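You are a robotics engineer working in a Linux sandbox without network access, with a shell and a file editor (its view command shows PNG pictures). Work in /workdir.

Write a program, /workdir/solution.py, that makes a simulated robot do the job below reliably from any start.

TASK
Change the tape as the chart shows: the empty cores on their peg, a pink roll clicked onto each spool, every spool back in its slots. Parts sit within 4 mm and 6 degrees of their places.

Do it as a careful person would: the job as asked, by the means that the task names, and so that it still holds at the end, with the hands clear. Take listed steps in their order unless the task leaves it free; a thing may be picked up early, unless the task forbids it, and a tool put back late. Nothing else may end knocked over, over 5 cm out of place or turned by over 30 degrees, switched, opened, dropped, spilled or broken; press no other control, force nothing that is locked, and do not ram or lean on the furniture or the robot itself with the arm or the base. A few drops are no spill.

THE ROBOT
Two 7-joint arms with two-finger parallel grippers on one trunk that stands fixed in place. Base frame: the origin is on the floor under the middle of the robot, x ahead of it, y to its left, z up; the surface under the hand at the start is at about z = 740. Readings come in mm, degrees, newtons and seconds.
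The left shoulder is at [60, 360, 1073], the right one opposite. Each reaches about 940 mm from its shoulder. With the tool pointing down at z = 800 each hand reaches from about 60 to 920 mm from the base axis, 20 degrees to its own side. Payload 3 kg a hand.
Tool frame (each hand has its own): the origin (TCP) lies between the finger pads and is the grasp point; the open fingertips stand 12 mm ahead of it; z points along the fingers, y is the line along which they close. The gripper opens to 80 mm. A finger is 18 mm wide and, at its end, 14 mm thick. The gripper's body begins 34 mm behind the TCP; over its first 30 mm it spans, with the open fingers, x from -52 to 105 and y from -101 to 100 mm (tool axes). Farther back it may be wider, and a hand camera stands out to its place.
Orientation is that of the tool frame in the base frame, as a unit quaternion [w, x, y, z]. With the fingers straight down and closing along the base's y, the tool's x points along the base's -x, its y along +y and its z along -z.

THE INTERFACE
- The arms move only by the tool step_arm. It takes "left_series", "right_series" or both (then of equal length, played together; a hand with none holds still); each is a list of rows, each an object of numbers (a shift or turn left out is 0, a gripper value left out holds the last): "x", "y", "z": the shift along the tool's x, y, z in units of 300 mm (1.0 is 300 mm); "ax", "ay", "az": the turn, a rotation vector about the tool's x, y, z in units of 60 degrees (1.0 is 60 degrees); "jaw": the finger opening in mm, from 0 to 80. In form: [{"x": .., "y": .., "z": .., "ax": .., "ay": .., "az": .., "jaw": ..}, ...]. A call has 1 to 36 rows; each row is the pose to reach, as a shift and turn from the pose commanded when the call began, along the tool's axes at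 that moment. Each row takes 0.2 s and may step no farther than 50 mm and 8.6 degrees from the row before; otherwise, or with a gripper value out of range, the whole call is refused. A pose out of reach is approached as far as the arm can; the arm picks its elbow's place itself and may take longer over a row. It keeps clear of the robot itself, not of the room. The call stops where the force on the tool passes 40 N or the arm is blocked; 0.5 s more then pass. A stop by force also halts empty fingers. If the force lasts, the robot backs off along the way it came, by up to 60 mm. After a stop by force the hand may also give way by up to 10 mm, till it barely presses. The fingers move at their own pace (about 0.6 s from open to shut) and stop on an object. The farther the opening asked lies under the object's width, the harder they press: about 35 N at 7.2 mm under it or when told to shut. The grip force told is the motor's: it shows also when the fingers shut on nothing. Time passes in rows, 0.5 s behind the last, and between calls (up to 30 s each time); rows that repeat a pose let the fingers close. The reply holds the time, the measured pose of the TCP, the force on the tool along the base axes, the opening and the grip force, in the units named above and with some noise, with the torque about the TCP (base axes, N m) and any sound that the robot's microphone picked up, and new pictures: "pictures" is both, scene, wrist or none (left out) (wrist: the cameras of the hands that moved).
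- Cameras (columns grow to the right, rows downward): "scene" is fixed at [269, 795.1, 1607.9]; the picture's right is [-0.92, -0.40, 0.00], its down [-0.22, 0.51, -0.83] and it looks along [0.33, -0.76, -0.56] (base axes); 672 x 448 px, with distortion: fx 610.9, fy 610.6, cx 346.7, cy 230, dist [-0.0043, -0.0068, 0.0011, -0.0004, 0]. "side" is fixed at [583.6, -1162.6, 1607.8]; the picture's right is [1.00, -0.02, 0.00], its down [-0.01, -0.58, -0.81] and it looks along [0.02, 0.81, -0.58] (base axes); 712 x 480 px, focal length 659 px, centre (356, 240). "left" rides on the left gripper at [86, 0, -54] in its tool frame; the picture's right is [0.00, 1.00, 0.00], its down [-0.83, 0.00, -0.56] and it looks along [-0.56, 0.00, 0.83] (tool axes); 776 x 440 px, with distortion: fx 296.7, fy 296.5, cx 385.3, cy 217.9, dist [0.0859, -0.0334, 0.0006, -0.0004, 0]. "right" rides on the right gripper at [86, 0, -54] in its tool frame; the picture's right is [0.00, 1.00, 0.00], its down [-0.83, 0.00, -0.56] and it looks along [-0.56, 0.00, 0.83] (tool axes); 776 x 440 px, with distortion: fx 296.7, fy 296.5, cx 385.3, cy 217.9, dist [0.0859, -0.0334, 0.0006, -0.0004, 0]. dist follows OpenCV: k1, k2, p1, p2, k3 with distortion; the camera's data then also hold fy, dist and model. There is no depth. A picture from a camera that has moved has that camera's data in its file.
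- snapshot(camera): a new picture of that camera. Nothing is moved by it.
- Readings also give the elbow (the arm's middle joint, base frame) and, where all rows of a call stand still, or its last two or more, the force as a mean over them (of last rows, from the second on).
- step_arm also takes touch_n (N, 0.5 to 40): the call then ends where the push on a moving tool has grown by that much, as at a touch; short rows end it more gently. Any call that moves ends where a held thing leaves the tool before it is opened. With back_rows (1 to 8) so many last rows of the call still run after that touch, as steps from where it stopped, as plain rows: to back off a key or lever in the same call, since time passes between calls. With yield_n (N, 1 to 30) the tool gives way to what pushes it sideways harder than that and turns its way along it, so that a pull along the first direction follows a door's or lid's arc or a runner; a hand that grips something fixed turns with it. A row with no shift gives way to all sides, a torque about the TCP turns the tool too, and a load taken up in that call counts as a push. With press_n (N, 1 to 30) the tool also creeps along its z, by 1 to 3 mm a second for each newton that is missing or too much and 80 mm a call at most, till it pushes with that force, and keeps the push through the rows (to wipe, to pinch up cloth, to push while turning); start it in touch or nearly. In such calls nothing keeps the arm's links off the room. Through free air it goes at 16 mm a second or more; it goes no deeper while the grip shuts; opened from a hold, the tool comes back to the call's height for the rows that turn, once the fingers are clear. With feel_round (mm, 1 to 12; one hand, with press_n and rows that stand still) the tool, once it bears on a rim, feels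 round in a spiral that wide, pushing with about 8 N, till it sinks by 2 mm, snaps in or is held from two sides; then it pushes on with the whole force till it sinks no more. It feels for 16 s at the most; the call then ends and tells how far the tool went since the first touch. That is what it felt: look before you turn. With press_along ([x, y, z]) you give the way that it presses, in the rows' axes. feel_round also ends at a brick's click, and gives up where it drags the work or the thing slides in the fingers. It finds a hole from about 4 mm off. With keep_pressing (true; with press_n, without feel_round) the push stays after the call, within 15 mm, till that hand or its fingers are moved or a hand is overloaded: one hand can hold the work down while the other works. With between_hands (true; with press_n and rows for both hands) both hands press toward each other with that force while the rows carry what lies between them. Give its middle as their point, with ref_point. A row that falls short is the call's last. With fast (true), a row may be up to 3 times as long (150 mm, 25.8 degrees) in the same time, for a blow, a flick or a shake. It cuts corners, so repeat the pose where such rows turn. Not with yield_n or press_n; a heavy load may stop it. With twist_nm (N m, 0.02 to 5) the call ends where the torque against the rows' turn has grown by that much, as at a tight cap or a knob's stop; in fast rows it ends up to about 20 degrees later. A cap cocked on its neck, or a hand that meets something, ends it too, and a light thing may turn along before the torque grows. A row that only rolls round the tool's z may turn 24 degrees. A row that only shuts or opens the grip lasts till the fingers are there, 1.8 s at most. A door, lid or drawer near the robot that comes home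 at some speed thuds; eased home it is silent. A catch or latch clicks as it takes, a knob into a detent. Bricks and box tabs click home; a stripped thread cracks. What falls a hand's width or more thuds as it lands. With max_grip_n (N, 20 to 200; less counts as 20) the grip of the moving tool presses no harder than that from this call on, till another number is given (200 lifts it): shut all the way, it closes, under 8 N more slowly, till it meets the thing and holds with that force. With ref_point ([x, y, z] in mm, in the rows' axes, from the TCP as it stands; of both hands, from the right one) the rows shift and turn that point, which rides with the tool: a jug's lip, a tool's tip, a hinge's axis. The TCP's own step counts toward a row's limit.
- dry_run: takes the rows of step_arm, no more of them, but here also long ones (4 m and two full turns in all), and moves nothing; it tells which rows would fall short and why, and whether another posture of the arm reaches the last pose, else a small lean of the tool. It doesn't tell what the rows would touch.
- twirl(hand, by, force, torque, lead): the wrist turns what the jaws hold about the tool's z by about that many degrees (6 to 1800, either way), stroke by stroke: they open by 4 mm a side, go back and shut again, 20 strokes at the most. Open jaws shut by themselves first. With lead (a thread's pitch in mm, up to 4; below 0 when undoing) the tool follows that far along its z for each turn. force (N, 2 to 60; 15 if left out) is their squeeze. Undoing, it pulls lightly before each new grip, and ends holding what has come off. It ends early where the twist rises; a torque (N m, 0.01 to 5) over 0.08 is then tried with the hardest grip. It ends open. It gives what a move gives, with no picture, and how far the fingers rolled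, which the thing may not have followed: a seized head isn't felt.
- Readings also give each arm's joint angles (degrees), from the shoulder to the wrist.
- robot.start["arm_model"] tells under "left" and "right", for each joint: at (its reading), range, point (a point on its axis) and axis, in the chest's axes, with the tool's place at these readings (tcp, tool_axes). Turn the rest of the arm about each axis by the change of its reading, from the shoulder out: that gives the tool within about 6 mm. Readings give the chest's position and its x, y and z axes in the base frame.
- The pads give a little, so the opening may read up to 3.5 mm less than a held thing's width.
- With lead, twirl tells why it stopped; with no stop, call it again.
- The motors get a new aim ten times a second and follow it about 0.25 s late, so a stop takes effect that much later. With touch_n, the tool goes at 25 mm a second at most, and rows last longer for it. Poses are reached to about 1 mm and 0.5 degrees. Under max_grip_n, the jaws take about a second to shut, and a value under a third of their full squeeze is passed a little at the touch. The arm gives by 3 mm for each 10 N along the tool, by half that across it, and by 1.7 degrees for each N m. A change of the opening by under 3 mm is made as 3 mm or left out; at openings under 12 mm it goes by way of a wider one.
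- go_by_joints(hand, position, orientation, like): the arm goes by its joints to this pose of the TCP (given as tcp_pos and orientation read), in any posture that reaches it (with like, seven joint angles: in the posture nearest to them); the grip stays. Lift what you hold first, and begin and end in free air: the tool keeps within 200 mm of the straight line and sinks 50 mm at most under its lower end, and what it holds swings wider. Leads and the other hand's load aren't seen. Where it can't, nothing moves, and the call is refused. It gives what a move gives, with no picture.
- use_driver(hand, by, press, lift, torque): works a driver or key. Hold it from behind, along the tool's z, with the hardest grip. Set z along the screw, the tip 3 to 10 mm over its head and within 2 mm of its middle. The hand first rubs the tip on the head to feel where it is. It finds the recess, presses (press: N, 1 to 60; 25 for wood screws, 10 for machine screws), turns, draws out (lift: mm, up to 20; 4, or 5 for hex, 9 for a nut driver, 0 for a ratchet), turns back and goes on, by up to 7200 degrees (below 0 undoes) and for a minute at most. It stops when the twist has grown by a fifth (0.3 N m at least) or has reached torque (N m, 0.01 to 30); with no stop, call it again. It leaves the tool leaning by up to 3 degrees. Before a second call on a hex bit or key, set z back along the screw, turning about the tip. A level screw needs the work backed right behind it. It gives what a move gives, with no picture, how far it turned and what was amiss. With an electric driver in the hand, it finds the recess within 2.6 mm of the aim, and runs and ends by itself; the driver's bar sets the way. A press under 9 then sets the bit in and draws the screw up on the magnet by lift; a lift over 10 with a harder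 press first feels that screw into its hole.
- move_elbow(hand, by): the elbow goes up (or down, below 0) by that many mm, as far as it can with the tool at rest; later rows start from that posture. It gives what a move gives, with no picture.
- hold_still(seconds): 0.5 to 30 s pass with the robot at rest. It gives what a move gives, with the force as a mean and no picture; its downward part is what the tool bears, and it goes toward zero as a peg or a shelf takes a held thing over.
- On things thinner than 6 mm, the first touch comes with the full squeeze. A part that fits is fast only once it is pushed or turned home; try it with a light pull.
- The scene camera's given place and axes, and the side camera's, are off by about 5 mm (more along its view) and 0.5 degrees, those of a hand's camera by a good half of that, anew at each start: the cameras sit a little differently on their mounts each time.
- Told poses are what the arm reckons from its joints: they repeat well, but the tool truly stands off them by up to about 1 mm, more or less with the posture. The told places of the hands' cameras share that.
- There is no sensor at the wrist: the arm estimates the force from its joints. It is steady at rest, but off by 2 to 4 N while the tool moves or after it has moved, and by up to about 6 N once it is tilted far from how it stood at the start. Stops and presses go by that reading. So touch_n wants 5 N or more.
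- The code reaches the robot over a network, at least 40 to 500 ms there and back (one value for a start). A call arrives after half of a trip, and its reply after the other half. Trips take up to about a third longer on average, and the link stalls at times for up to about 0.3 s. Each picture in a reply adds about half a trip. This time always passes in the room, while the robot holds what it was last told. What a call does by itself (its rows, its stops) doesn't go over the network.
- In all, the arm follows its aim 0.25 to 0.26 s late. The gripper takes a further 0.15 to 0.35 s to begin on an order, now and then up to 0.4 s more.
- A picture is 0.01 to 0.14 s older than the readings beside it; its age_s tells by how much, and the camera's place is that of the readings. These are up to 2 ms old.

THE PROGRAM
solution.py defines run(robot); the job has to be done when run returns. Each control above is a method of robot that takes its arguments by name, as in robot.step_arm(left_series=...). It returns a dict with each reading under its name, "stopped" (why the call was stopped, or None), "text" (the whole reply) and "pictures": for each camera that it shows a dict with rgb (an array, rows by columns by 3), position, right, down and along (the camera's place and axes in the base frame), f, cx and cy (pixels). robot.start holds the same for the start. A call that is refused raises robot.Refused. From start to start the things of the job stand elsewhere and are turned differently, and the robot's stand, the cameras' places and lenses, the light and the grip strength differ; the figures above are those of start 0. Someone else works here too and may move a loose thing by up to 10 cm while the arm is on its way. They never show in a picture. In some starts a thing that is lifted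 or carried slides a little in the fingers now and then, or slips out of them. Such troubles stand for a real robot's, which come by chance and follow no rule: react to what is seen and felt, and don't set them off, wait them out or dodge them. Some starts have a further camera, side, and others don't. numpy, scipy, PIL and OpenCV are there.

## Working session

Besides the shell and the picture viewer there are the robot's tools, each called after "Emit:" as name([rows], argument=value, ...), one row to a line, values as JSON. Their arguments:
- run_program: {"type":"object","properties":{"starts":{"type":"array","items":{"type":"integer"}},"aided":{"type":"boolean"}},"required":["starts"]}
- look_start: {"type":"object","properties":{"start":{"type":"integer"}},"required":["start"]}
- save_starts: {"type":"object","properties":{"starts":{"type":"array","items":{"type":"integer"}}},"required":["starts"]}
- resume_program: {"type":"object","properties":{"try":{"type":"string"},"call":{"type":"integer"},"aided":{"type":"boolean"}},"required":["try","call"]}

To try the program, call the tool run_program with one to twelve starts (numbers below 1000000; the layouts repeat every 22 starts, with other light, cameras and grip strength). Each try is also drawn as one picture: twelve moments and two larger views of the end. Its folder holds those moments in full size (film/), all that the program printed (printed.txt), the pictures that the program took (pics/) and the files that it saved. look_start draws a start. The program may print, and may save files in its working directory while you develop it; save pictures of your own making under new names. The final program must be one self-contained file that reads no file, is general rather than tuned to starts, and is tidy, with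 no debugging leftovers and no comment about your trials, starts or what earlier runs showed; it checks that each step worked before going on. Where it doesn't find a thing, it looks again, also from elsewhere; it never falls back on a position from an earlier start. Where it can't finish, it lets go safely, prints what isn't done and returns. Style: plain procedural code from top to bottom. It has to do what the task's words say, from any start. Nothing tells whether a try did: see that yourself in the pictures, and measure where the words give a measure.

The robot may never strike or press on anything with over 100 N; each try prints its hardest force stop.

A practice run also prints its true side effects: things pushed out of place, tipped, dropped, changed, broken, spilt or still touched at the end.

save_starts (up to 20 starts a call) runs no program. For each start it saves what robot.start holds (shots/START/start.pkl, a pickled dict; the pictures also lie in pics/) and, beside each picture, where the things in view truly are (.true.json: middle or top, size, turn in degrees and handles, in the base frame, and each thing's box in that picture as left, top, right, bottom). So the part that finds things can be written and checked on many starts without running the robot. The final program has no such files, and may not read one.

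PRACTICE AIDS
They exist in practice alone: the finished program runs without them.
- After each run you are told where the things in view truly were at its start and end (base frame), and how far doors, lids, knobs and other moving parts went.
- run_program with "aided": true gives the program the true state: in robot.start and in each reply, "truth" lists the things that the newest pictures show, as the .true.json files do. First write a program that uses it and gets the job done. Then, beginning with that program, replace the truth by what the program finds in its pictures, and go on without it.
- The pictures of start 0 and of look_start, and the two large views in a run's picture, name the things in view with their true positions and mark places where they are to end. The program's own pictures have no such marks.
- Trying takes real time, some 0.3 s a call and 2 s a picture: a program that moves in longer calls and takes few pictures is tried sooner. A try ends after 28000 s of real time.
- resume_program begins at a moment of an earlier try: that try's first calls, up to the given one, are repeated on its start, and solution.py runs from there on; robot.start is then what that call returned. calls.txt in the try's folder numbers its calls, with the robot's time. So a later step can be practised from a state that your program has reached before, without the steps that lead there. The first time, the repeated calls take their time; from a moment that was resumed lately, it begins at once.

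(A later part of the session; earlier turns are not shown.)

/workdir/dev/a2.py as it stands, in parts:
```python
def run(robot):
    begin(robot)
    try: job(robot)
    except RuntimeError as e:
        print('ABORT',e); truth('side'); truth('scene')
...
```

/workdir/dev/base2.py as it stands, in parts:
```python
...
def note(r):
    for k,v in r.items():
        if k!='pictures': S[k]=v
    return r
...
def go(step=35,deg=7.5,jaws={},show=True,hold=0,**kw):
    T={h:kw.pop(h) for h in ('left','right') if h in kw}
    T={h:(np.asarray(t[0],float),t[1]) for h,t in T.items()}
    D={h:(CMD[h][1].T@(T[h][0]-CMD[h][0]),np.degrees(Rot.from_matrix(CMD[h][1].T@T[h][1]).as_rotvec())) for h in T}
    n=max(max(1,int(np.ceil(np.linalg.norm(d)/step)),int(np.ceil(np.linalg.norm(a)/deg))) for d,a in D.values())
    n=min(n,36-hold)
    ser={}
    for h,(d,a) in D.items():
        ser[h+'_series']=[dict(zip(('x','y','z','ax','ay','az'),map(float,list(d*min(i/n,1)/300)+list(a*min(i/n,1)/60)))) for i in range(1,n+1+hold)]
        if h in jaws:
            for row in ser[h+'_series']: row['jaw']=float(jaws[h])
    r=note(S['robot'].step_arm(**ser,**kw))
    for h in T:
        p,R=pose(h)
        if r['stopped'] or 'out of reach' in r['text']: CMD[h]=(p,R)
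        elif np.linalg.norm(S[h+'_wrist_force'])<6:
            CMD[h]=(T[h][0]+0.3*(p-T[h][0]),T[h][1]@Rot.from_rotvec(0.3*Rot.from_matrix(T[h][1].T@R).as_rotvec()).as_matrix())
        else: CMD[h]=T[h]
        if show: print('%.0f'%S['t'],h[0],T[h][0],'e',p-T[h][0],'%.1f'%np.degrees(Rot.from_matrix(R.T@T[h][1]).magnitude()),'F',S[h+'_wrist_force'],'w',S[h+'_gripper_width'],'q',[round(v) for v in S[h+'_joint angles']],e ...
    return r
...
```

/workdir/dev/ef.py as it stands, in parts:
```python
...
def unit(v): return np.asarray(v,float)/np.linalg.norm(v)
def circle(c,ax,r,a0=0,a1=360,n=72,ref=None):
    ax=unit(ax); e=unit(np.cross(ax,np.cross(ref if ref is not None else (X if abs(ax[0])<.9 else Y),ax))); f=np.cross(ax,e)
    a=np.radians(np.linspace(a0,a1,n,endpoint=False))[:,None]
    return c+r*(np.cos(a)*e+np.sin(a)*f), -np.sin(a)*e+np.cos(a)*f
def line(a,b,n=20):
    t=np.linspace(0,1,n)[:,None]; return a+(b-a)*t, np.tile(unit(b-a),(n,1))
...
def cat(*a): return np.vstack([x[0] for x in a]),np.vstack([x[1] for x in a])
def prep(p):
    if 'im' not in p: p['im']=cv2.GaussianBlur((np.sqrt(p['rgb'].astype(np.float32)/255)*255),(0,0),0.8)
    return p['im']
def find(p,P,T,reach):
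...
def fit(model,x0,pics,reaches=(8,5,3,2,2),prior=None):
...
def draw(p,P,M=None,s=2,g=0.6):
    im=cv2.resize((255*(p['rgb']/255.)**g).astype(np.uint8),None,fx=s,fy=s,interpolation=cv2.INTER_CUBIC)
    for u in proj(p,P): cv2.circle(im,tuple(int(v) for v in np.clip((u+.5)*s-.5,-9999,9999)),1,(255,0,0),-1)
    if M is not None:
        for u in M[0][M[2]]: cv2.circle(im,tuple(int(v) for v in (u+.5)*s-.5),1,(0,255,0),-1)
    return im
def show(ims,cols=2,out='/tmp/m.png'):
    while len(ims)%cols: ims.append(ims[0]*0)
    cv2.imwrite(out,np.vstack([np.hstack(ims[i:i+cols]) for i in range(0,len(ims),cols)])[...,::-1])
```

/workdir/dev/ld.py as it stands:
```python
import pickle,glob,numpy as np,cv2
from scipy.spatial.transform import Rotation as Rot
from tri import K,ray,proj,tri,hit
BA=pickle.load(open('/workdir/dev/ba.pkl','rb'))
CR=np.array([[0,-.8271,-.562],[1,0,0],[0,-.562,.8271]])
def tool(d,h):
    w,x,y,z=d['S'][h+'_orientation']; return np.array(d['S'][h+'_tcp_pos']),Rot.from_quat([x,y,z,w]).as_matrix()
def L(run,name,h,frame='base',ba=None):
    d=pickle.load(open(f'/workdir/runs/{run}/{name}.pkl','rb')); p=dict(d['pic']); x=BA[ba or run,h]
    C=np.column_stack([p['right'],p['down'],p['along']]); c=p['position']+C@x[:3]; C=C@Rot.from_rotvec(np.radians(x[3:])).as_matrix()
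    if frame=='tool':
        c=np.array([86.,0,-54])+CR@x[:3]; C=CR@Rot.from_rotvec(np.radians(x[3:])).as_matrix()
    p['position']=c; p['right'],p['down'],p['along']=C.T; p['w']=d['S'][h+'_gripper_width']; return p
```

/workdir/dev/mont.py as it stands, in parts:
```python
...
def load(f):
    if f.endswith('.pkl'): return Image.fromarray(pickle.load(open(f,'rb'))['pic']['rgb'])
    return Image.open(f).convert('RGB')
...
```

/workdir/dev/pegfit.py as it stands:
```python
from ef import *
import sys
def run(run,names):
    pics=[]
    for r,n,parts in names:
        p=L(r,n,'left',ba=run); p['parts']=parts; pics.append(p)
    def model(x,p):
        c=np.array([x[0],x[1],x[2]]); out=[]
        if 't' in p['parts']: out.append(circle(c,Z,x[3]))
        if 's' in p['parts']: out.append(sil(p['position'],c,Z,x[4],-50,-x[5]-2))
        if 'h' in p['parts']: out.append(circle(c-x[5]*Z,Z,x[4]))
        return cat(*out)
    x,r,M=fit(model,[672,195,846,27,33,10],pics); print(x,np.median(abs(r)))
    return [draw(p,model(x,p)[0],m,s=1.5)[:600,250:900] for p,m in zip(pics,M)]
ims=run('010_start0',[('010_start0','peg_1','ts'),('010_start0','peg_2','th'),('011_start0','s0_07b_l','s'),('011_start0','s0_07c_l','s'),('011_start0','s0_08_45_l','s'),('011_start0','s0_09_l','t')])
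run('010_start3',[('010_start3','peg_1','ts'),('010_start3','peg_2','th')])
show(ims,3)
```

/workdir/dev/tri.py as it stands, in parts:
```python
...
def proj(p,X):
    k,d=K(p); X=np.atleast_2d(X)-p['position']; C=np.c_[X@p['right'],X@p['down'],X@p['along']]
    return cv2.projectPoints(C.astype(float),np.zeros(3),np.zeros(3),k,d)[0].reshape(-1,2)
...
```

View /tmp/m.png

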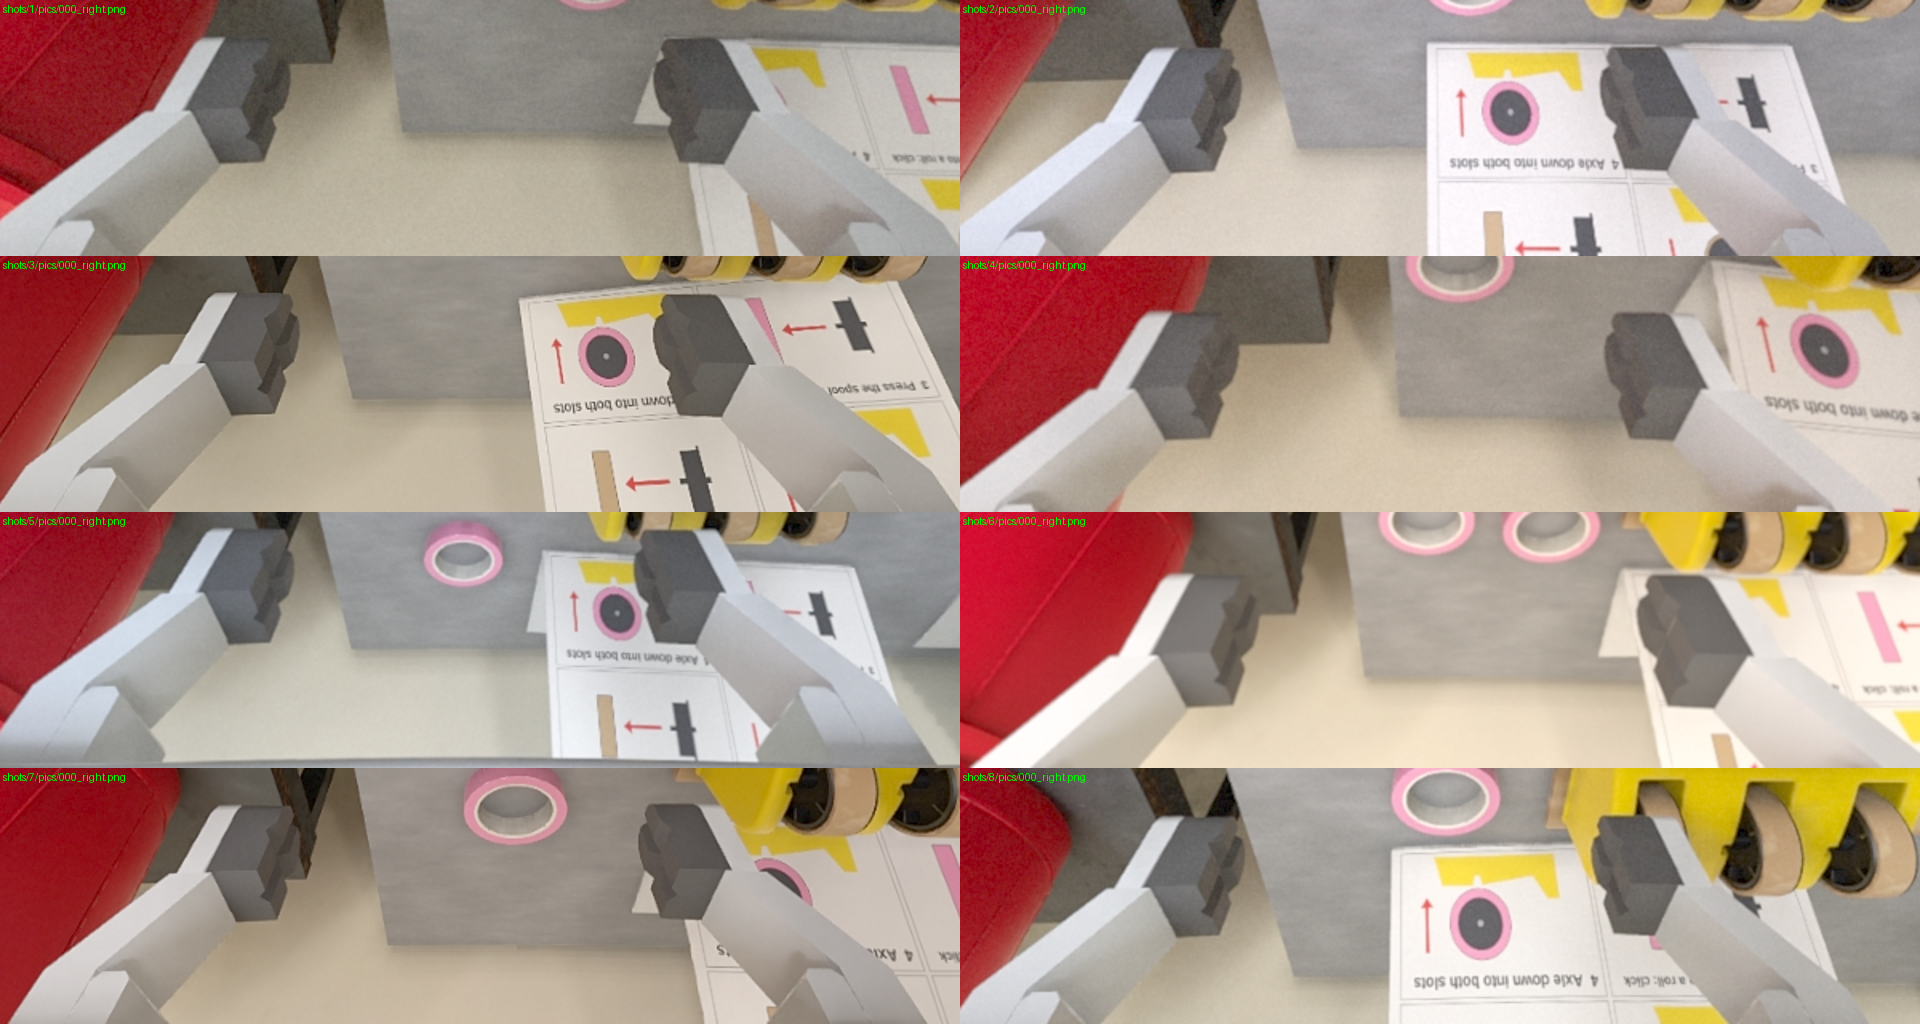

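```bash
cd /workdir/dev; cat > padfit.py <<'EOF'
from ef import *
import pickle,glob
CR=np.array([[0,-.8271,-.562],[1,0,0],[0,-.562,.8271]]); CP=np.array([86.,0,-54])
items=[]
for s in range(24):
    st=pickle.load(open(f'/workdir/shots/{s}/start.pkl','rb'))
    for h in ('left','right'): items.append((f'{s}{h}',dict(st['pictures'][h]),st[h+'_gripper_width']))
for s in (0,3):
    for h in ('left','right'):
        for w in (80,60,40,20):
            d=pickle.load(open(f'/workdir/runs/010_start{s}/fin_{h}_{w}.pkl','rb')); items.append((f'{s}{h}',dict(d['pic']),d['S'][h+'_gripper_width']))
for n,h in (('s0_03_l','left'),('s0_12_r','right'),('s0_18_r','right')):
    d=pickle.load(open(f'/workdir/runs/011_start0/{n}.pkl','rb')); items.append((f'0{h}',dict(d['pic']),d['S'][h+'_gripper_width']))
keys=sorted({k for k,_,_ in items})
def cam(p,m):
    q=p; q['position']=CP+CR@m[:3]; q['right'],q['down'],q['along']=(CR@Rot.from_rotvec(np.radians(m[3:])).as_matrix()).T; return q
g0=np.array([8.75,9.9,9.5,8.3,8.3,12,-5.3,0.0])
def segs(g):
    x,yc,ya,ya2,yb,zt,zb,_=g
    return np.array([[[x,yc,9],[x,ya,-4]],[[7,ya2,zb],[-7.5,yb,zb]],[[x,3.5,zt],[x,8,zt]],[[-x,7,zb],[-x,2,zb]]])
def model(g,w,c=0):
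    out=[]
    for s in (1,-1):
        for (a,b),n in zip(segs(g),(14,12,6,6)):
            f=lambda v:np.array([v[0],s*(v[1]+w/2)+c,v[2]])
            out.append(line(f(a),f(b),n) if s>0 else line(f(b),f(a),n))
    return cat(*out)
def coarse(p,w):
    cam(p,np.zeros(6)); P,T=model(g0,w); im=prep(p).mean(2)
    uv=proj(p,P); t=proj(p,P+.2*T)-uv; t/=np.linalg.norm(t,axis=1,keepdims=True); n=np.c_[-t[:,1],t[:,0]]
    G=np.stack(np.meshgrid(np.arange(-8,8.1,.7),np.arange(-8,8.1,.7),np.arange(-12,12.1,1.5),indexing='ij'),-1).reshape(-1,3)
    U=proj(p,(P[None]-(G@CR.T)[:,None]).reshape(-1,3)).reshape(len(G),-1,2)
    f=lambda q:cv2.remap(im,q[...,0].astype('f4'),q[...,1].astype('f4'),cv2.INTER_LINEAR)
    sc=np.clip(f(U+2*n)-f(U-2*n),-30,30).mean(1); i=np.argmax(abs(sc)); return G[i],sc[i]
M={}
for k,p,w in items:
    if k not in M:
        t,sc=coarse(p,w); M[k]=np.r_[t,0,0,0]; print(k,t,round(sc,1),end=' | ')
g=g0.copy()
for it,re in enumerate((3,3,2,2,2)):
    F=[find(cam(p,M[k]),*model(g,w),re) for k,p,w in items]
    def r1(i,g,m):
        k,p,w=items[i]; f=F[i]; return ((proj(cam(p,m),model(g,w)[0])-f[0])*f[1]).sum(1)[f[2]]
    sig=np.array([3,3,4,.25,.25,.25])
    def res(x):
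        g=x[:8]; m=x[8:].reshape(-1,6)
        return np.concatenate([r1(i,g,m[keys.index(items[i][0])]) for i in range(len(items))]+[(m/sig).ravel()*0.8,(g-g0)*.3])
    import scipy.sparse as sp
    rows=[]
    for i in range(len(items)):
        a=np.zeros((F[i][2].sum(),8+6*len(keys)),bool); a[:,:8]=1; j=keys.index(items[i][0]); a[:,8+6*j:14+6*j]=1; rows.append(a)
    E=np.eye(8+6*len(keys),dtype=bool); rows+= [E[8:],E[:8]]
    s=least_squares(res,np.r_[g,np.concatenate([M[k] for k in keys])],jac_sparsity=sp.csr_matrix(np.vstack(rows)),loss='soft_l1',f_scale=0.5,max_nfev=30,x_scale='jac')
    g=s.x[:8]; M=dict(zip(keys,s.x[8:].reshape(-1,6))); print('\n',g,np.median(abs(s.fun)))
A=np.array([M[k] for k in keys]); print(A.mean(0),A.std(0))
for k in ('0left','0right','3left','3right'): print(k,M[k])
for i in range(48,len(items)):
    k,p,w=items[i]; f=F[i]; r=((proj(cam(p,M[k]),model(g,w)[0])-f[0])*f[1]).sum(1); r[~f[2]]=np.nan
    print(k,w,np.array([np.nanmedian(c) for c in np.split(r,np.cumsum([14,12,6,6,14,12,6]))]))
show([draw(cam(items[i][1],M[items[i][0]]),model(g,items[i][2])[0],F[i],s=3)[800:1300,400:1950] for i in (3,12,51)],1)
pickle.dump((g,M),open('pad.pkl','wb'))
EOF
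python3 padfit.py 2>&1 | grep -v Warn
```

```text
0left [-1.   1.1  4.5] -25.1 | 0right [ 2.5 -0.3  0. ] -25.1 | 1left [-1.7 -3.1 -3. ] -25.4 | 1right [ 0.4  0.4 -1.5] -25.2 | 2left [-2.4 -1.7 -6. ] -23.3 | 2right [ 2.5 -2.4 -3. ] -24.2 | 3left [-1.  -1.7  3. ] -24.7 | 3right [-1.  -0.3 -3. ] -23.1 | 4left [1.1 2.5 3. ] -24.5 | 4right [ 2.5 -3.8 -1.5] -25.6 | 5left [-0.3 -1.7 -4.5] -26.8 | 5right [ 1.8  3.2 -7.5] -23.6 | 6left [ 2.5  1.1 -1.5] -25.9 | 6right [-3.1 -3.1  3. ] -23.5 | 7left [ 1.1 -5.9  6. ] -22.4 | 7right [ 1.1 -1.7 -9. ] -25.6 | 8left [ 2.5 -0.3  4.5] -23.0 | 8right [ 3.2 -3.1 -6. ] -26.1 | 9left [ 0.4 -0.3 -1.5] -25.0 | 9right [-2.4  1.8  1.5] -24.7 | 10left [3.9 1.8 6. ] -25.3 | 10right [-6.6  1.1  0. ] -24.4 | 11left [1.1 0.4 0. ] -25.0 | 11right [1.8 0.4 3. ] -25.6 | 12left [-1.7  0.4  1.5] -24.5 | 12right [ 1.8 -1.   1.5] -23.5 | 13left [-0.3 -0.3 -4.5] -25.0 | 13right [-1.   3.9  0. ] -24.2 | 14left [ 0.4 -1.7  4.5] -25.2 | 14right [ 0.4 -1.7 -3. ] -25.2 | 15left [-3.1 -1.7 -1.5] -25.8 | 15right [ 1.8 -0.3 -1.5] -25.3 | 16left [-2.4 -1.   3. ] -25.4 | 16right [ 4.6 -1.   3. ] -25.1 | 17left [ 0.4 -1.7 -1.5] -25.0 | 17right [-0.3 -1.7 -1.5] -24.6 | 18left [0.4 1.8 7.5] -24.8 | 18right [ 0.4 -3.1  0. ] -23.9 | 19left [ 2.5 -1.   0. ] -22.9 | 19right [-1.  -1.7  3. ] -25.2 | 20left [-0.3 -0.3 -1.5] -25.2 | 20right [0.4 1.8 3. ] -25.3 | 21left [1.8 2.5 0. ] -26.1 | 21right [0.4 1.1 3. ] -25.0 | 22left [-2.4 -1.   1.5] -25.5 | 22right [ 2.5 -1.7  3. ] -24.6 | 23left [-1.   0.4  1.5] -25.2 | 23right [-3.1  0.4  3. ] -23.7 | 
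 [ 8.37  9.29  9.37  8.02  7.97 11.28 -4.93  0.  ] 0.12673337562483272

 [ 8.32  9.33  9.42  7.99  7.96  9.61 -5.93  0.  ] 0.10880881368773349

 [ 8.31  9.31  9.45  7.99  7.96  9.72 -5.82  0.  ] 0.11277626106933498

 [ 8.31  9.32  9.44  7.99  7.96  9.72 -5.82  0.  ] 0.11298037924106523

 [ 8.31  9.32  9.44  7.99  7.96  9.72 -5.82  0.  ] 0.11276279244223562
[ 0.21  0.3   0.58 -0.01 -0.02 -0.02] [2.07 1.74 3.45 0.09 0.11 0.15]
0left [-0.69  1.46  4.86 -0.03 -0.13  0.01]
0right [ 2.19  0.49 -0.33  0.16  0.09 -0.02]
3left [-0.45 -2.26  3.57 -0.5  -0.1   0.22]
3right [-0.64  0.56 -3.34  0.07 -0.09 -0.15]
0left 80.0 [-0.    0.34 -0.02  0.08  0.13  0.03 -0.22 -0.06]
0left 60.1 [-0.39  0.01 -0.03 -0.11 -0.05 -0.15  0.04  0.13]
0left 40.0 [-0.12  0.1   0.05 -0.12  0.1  -0.08  0.07 -0.01]
0left 20.0 [-0.29  0.1  -0.23 -0.32  0.04 -0.03  0.16 -0.21]
0right 80.0 [ 0.13 -0.03 -0.16  0.29  0.25  0.02 -0.4  -0.27]
0right 60.1 [-0.03 -0.14  0.33  0.04 -0.02 -0.19 -0.18 -0.31]
0right 40.0 [ 0.1  -0.03  0.02 -0.06  0.08  0.03  0.13  0.19]
0right 20.0 [ 0.03 -0.01  0.04 -0.07 -0.06  0.04 -0.12 -0.17]
3left 80.1 [-0.1  -0.06  0.02 -0.59 -0.09  0.08  0.02  0.1 ]
3left 59.9 [ 0.06  0.32 -0.05 -0.39  0.14  0.26  0.06 -0.29]
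3left 40.0 [-0.37  0.14  0.11  1.23 -0.09 -0.07  0.26 -0.18]
3left 19.9 [-0.12  0.19 -0.36 -0.27 -0.06  0.02  0.01 -0.38]
3right 80.1 [ 0.02 -0.24 -0.08  0.01 -0.03 -0.23 -0.19 -0.  ]
3right 59.9 [ 0.26  0.15 -0.11 -0.19  0.33  0.04 -0.09 -0.29]
3right 40.0 [ 0.12 -0.03  0.    0.32  0.1  -0.   -0.35  0.11]
3right 19.9 [ 0.23  0.16 -0.08  0.02  0.14  0.24 -0.17  0.2 ]
0left 24.1 [ 0.21 -0.13  0.79 -0.04 -0.09 -0.27 -1.07  0.15]
0right 40.6 [-0.15 -0.23  0.01  0.42 -0.21 -0.22 -0.24  0.  ]
0right 78.1 [ 0.23  0.02  0.03  0.1  -0.17  0.02 -0.08 -0.13]
```

View /tmp/m.png

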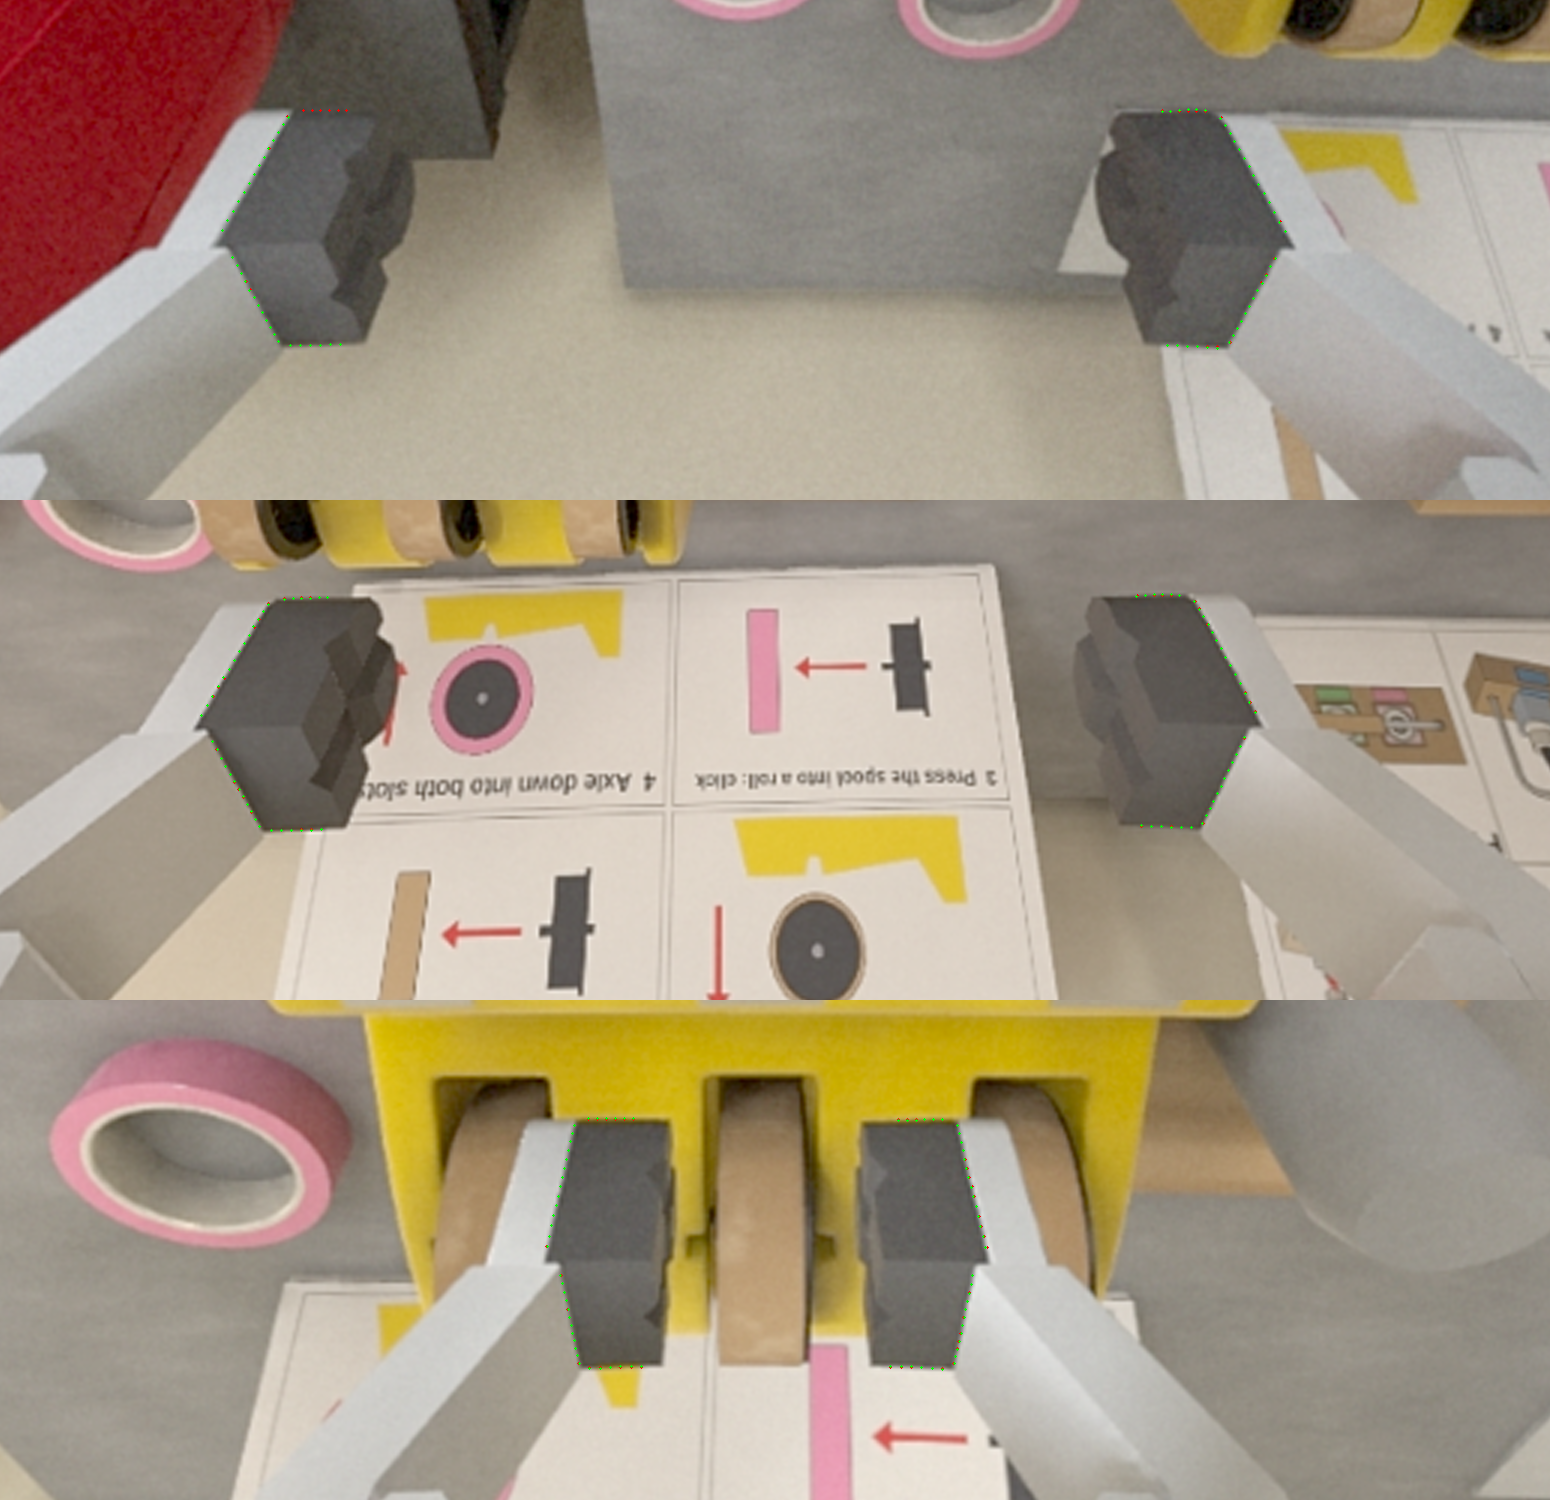

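```bash
cd /workdir/dev; cat >> ef.py <<'EOF'
import pickle
CR=np.array([[0,-.8271,-.562],[1,0,0],[0,-.562,.8271]]); CP=np.array([86.,0,-54])
try: PADM=pickle.load(open('/workdir/dev/pad.pkl','rb'))[1]
except Exception: pass
def L2(run,name,h,frame='base'):
    d=pickle.load(open(f'/workdir/runs/{run}/{name}.pkl','rb')); p=dict(d['pic']); m=PADM[run.split('start')[1]+h]
    t,R=tool(d,h) if frame=='base' else (np.zeros(3),np.eye(3))
    p['position']=t+R@(CP+CR@m[:3]); p['right'],p['down'],p['along']=(R@CR@Rot.from_rotvec(np.radians(m[3:])).as_matrix()).T
    p['t'],p['R']=t,R; p['S']=d['S']; return p
EOF
cat > spfit.py <<'EOF'
from ef import *
ims=[]
for k in range(3):
    pics=[L2('011_start0',f's{k}_{n}_l','left') for n in ('03','04')]
    def model(x,p):
        c=x[:3]; ax=unit([x[3],1,x[4]])
        return cat(circle(c,ax,x[5],-60,60,40,ref=-Z),circle(c,ax,x[6],-110,110,60,ref=-Z),circle(c+x[8]*ax,ax,x[7],-100,100,24,ref=-Z),circle(c-x[9]*ax,ax,x[10],-50,50,30,ref=-Z))
    x,r,M=fit(model,[650.7,-8,999.5,0,0,40,33,8,1,26,41.5],pics,reaches=(5,3,2,2),prior=np.array([5,5,5,.02,.02,3,3,3,3,3,3])); print(x,np.median(abs(r)))
    if k==0: ims+=[draw(p,model(x,p)[0],m,s=3,g=.45)[250:1100,800:1600] for p,m in zip(pics,M)]
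for k in range(3):
  for n in ('05','06','07a','09','11','16'):
    pics=[L2('011_start0',f's{k}_{n}_l','left','tool')]
    def model(x,p):
        c=x[:3]; ax=unit([x[3],x[4],-1])
        return cat(circle(c,ax,40,-75,75,40,ref=X),circle(c,ax,33,-110,110,60,ref=X))
    x,r,M=fit(model,[0,0,2.5 if k==0 else 10,0,0],pics,reaches=(6,4,3,2,2),prior=np.array([5,5,5,.1,.1])); print(k,n,x[:3],np.degrees(x[3:]),np.median(abs(r)))
    if k==0 and n in('06','11'): ims+=[draw(p,model(x,p)[0],m,s=3,g=.45)[470:1320,770:1570] for p,m in zip(pics,M)]
show(ims)
EOF
python3 spfit.py
```

```text
[ 650.16   -8.19 1000.87    0.     -0.02   41.     33.49    8.1     0.38   26.97   42.35] 0.1803697711178066
[ 650.92   -9.04 1001.17    0.     -0.02   41.23   33.71    8.18    0.29   27.57   42.55] 0.18115742061020274
[ 651.16   -8.06 1000.37   -0.     -0.02   40.76   33.34    8.08    0.28   26.58   42.26] 0.23818374257043773
0 05 [0.45 0.08 0.86] [0.15 0.14] 0.21230137240410357
0 06 [0.47 0.06 0.84] [0.14 0.12] 0.25205535441269905
0 07a [0.61 0.   0.97] [2.23 0.08] 0.3159380899481128
0 09 [0.51 0.03 0.86] [0.19 0.06] 0.1687641292462171
0 11 [0.44 0.01 0.87] [0.12 0.06] 0.2984605217094921
0 16 [0.47 0.01 0.84] [0.04 0.03] 0.3008973046014276
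1 05 [-0.13  0.06  8.58] [0.86 0.23] 0.14438026645521948
1 06 [-0.11  0.07  8.57] [0.88 0.32] 0.18157133894823804
1 07a [-0.04  0.03  8.52] [0.75 0.23] 0.1407792633832004
1 09 [-0.2   0.01  8.6 ] [-0.85 -0.02] 0.1750221754643049
1 11 [-0.17  0.03  8.55] [-1.03  0.1 ] 0.1792745918157132
1 16 [-0.21  0.04  8.56] [-1.    0.12] 0.22946837657278954
2 05 [0.33 0.05 8.46] [0.67 0.07] 0.12876691008702673
2 06 [0.35 0.03 8.41] [ 1.1  -0.01] 0.11565120380325836
2 07a [0.42 0.03 8.4 ] [0.92 0.04] 0.14762590289226749
2 09 [0.25 0.01 8.51] [ 0.38 -0.06] 0.17056189643332054
2 11 [0.3  0.03 8.42] [ 0.3  -0.02] 0.13705538193040462
2 16 [0.25 0.01 8.44] [ 0.3  -0.05] 0.19689509486328619
```

View /tmp/m.png

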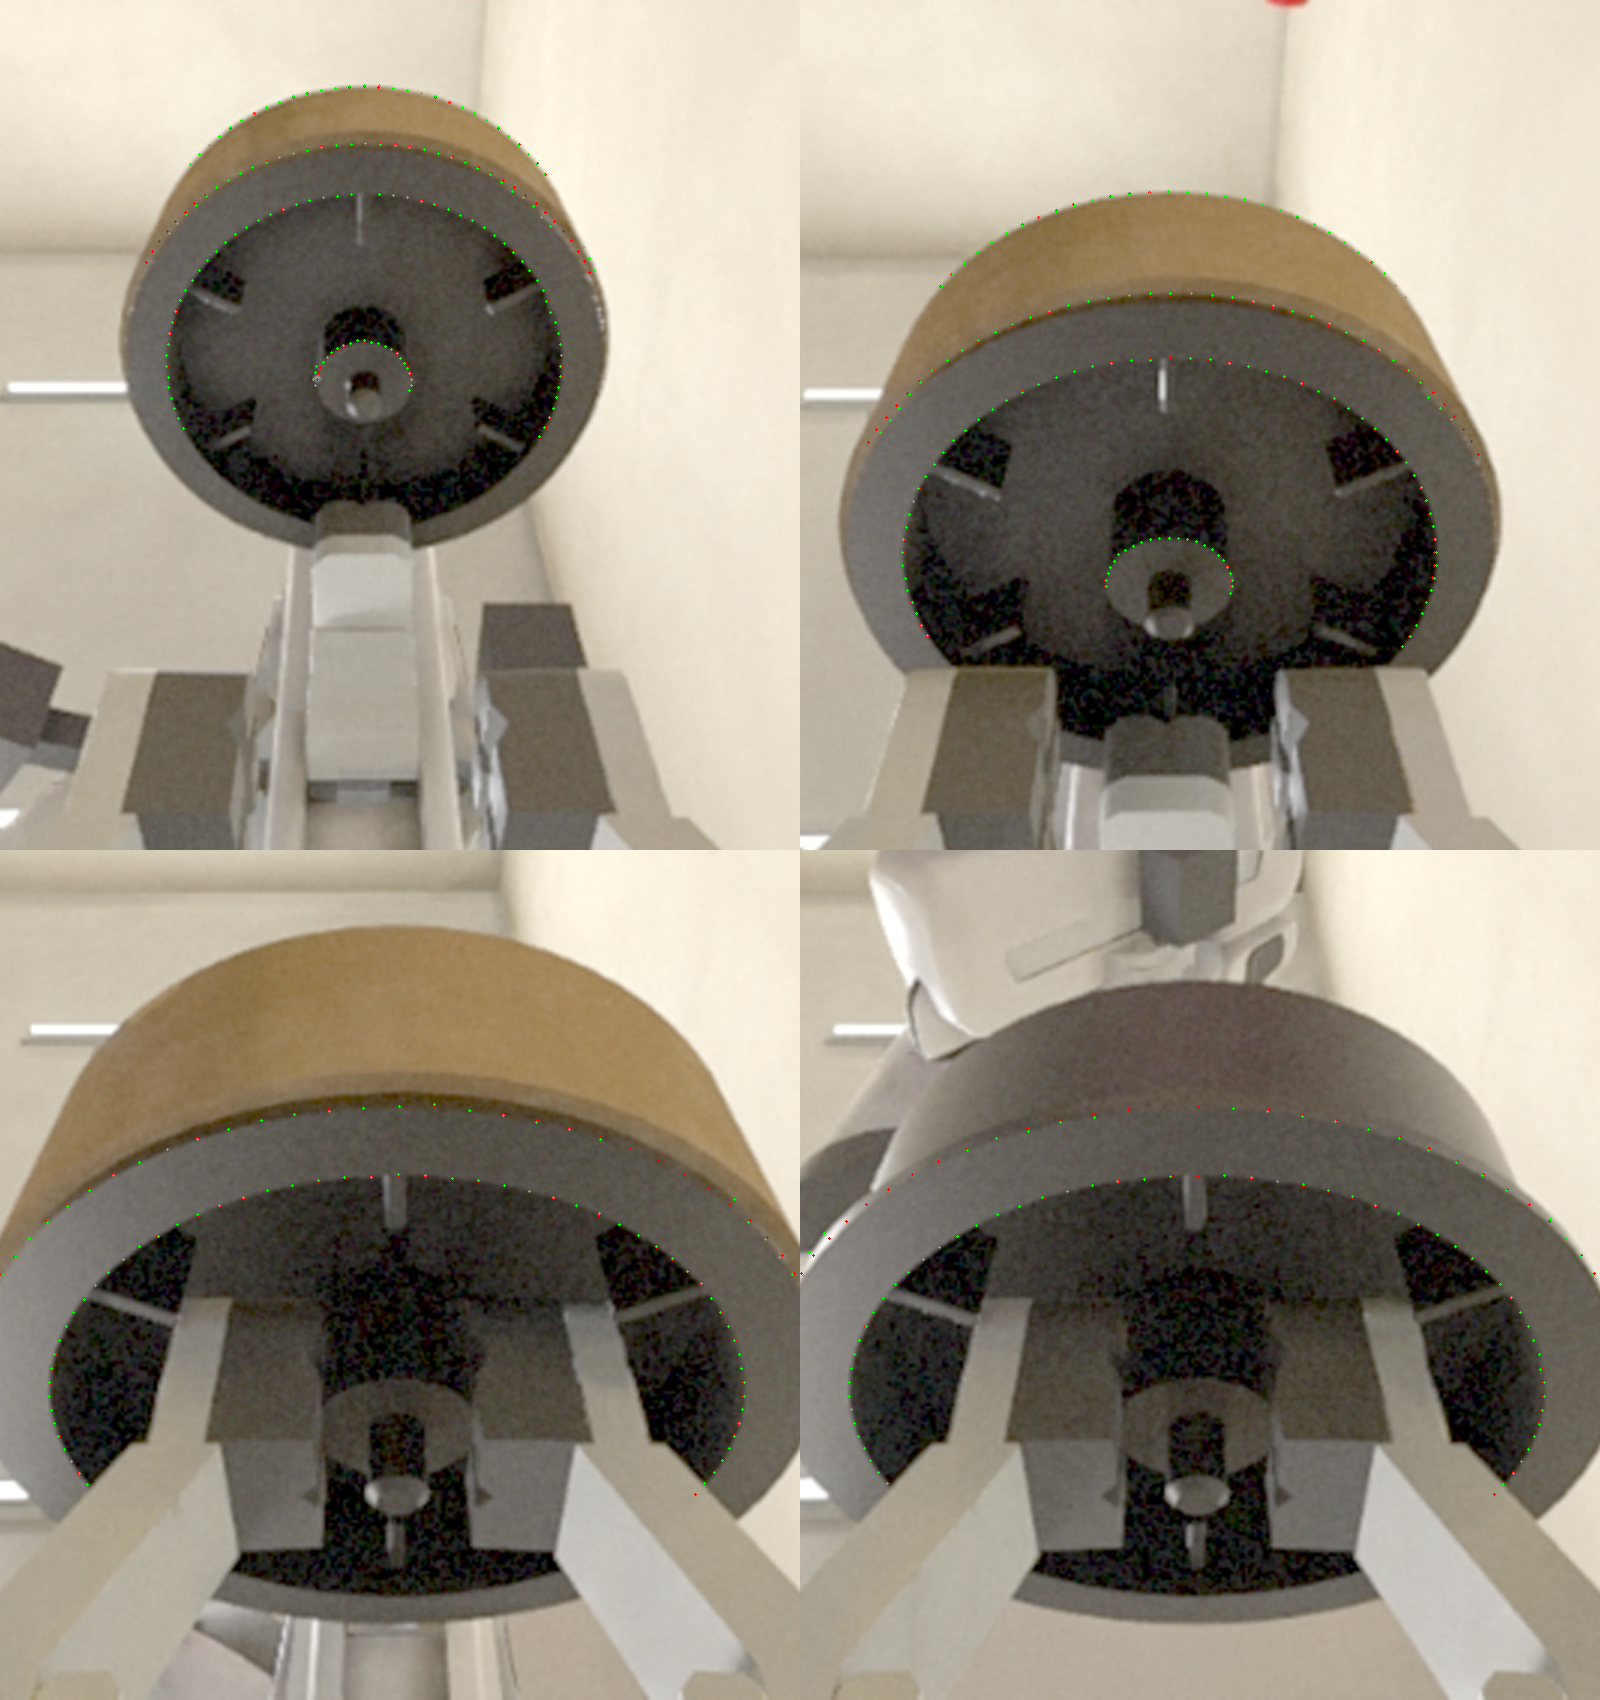

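```bash
cd /workdir/dev; sed -i "s/p=L(r,n,'left',ba=run)/p=L2(r,n,'left')/; s/\[672,195,846,27,33,10\]/[676,195,843,27,35,12]/" pegfit.py; python3 pegfit.py; cd ../runs/011_start0;  python3 ../../dev/mont.py s0_00_r.pkl s0_01_r.pkl s0_02_r.pkl s0_03_r.pkl s0_22_r.pkl s0_23_r.pkl s0_24_r.pkl s0_25_r.pkl -c 2 -g 0.7
```

```text
[676.1  195.49 841.95  26.97  34.96  13.76] 0.23259403070466972
[676.4  195.74 842.04  27.    34.9   13.27] 0.1358466104273492
```

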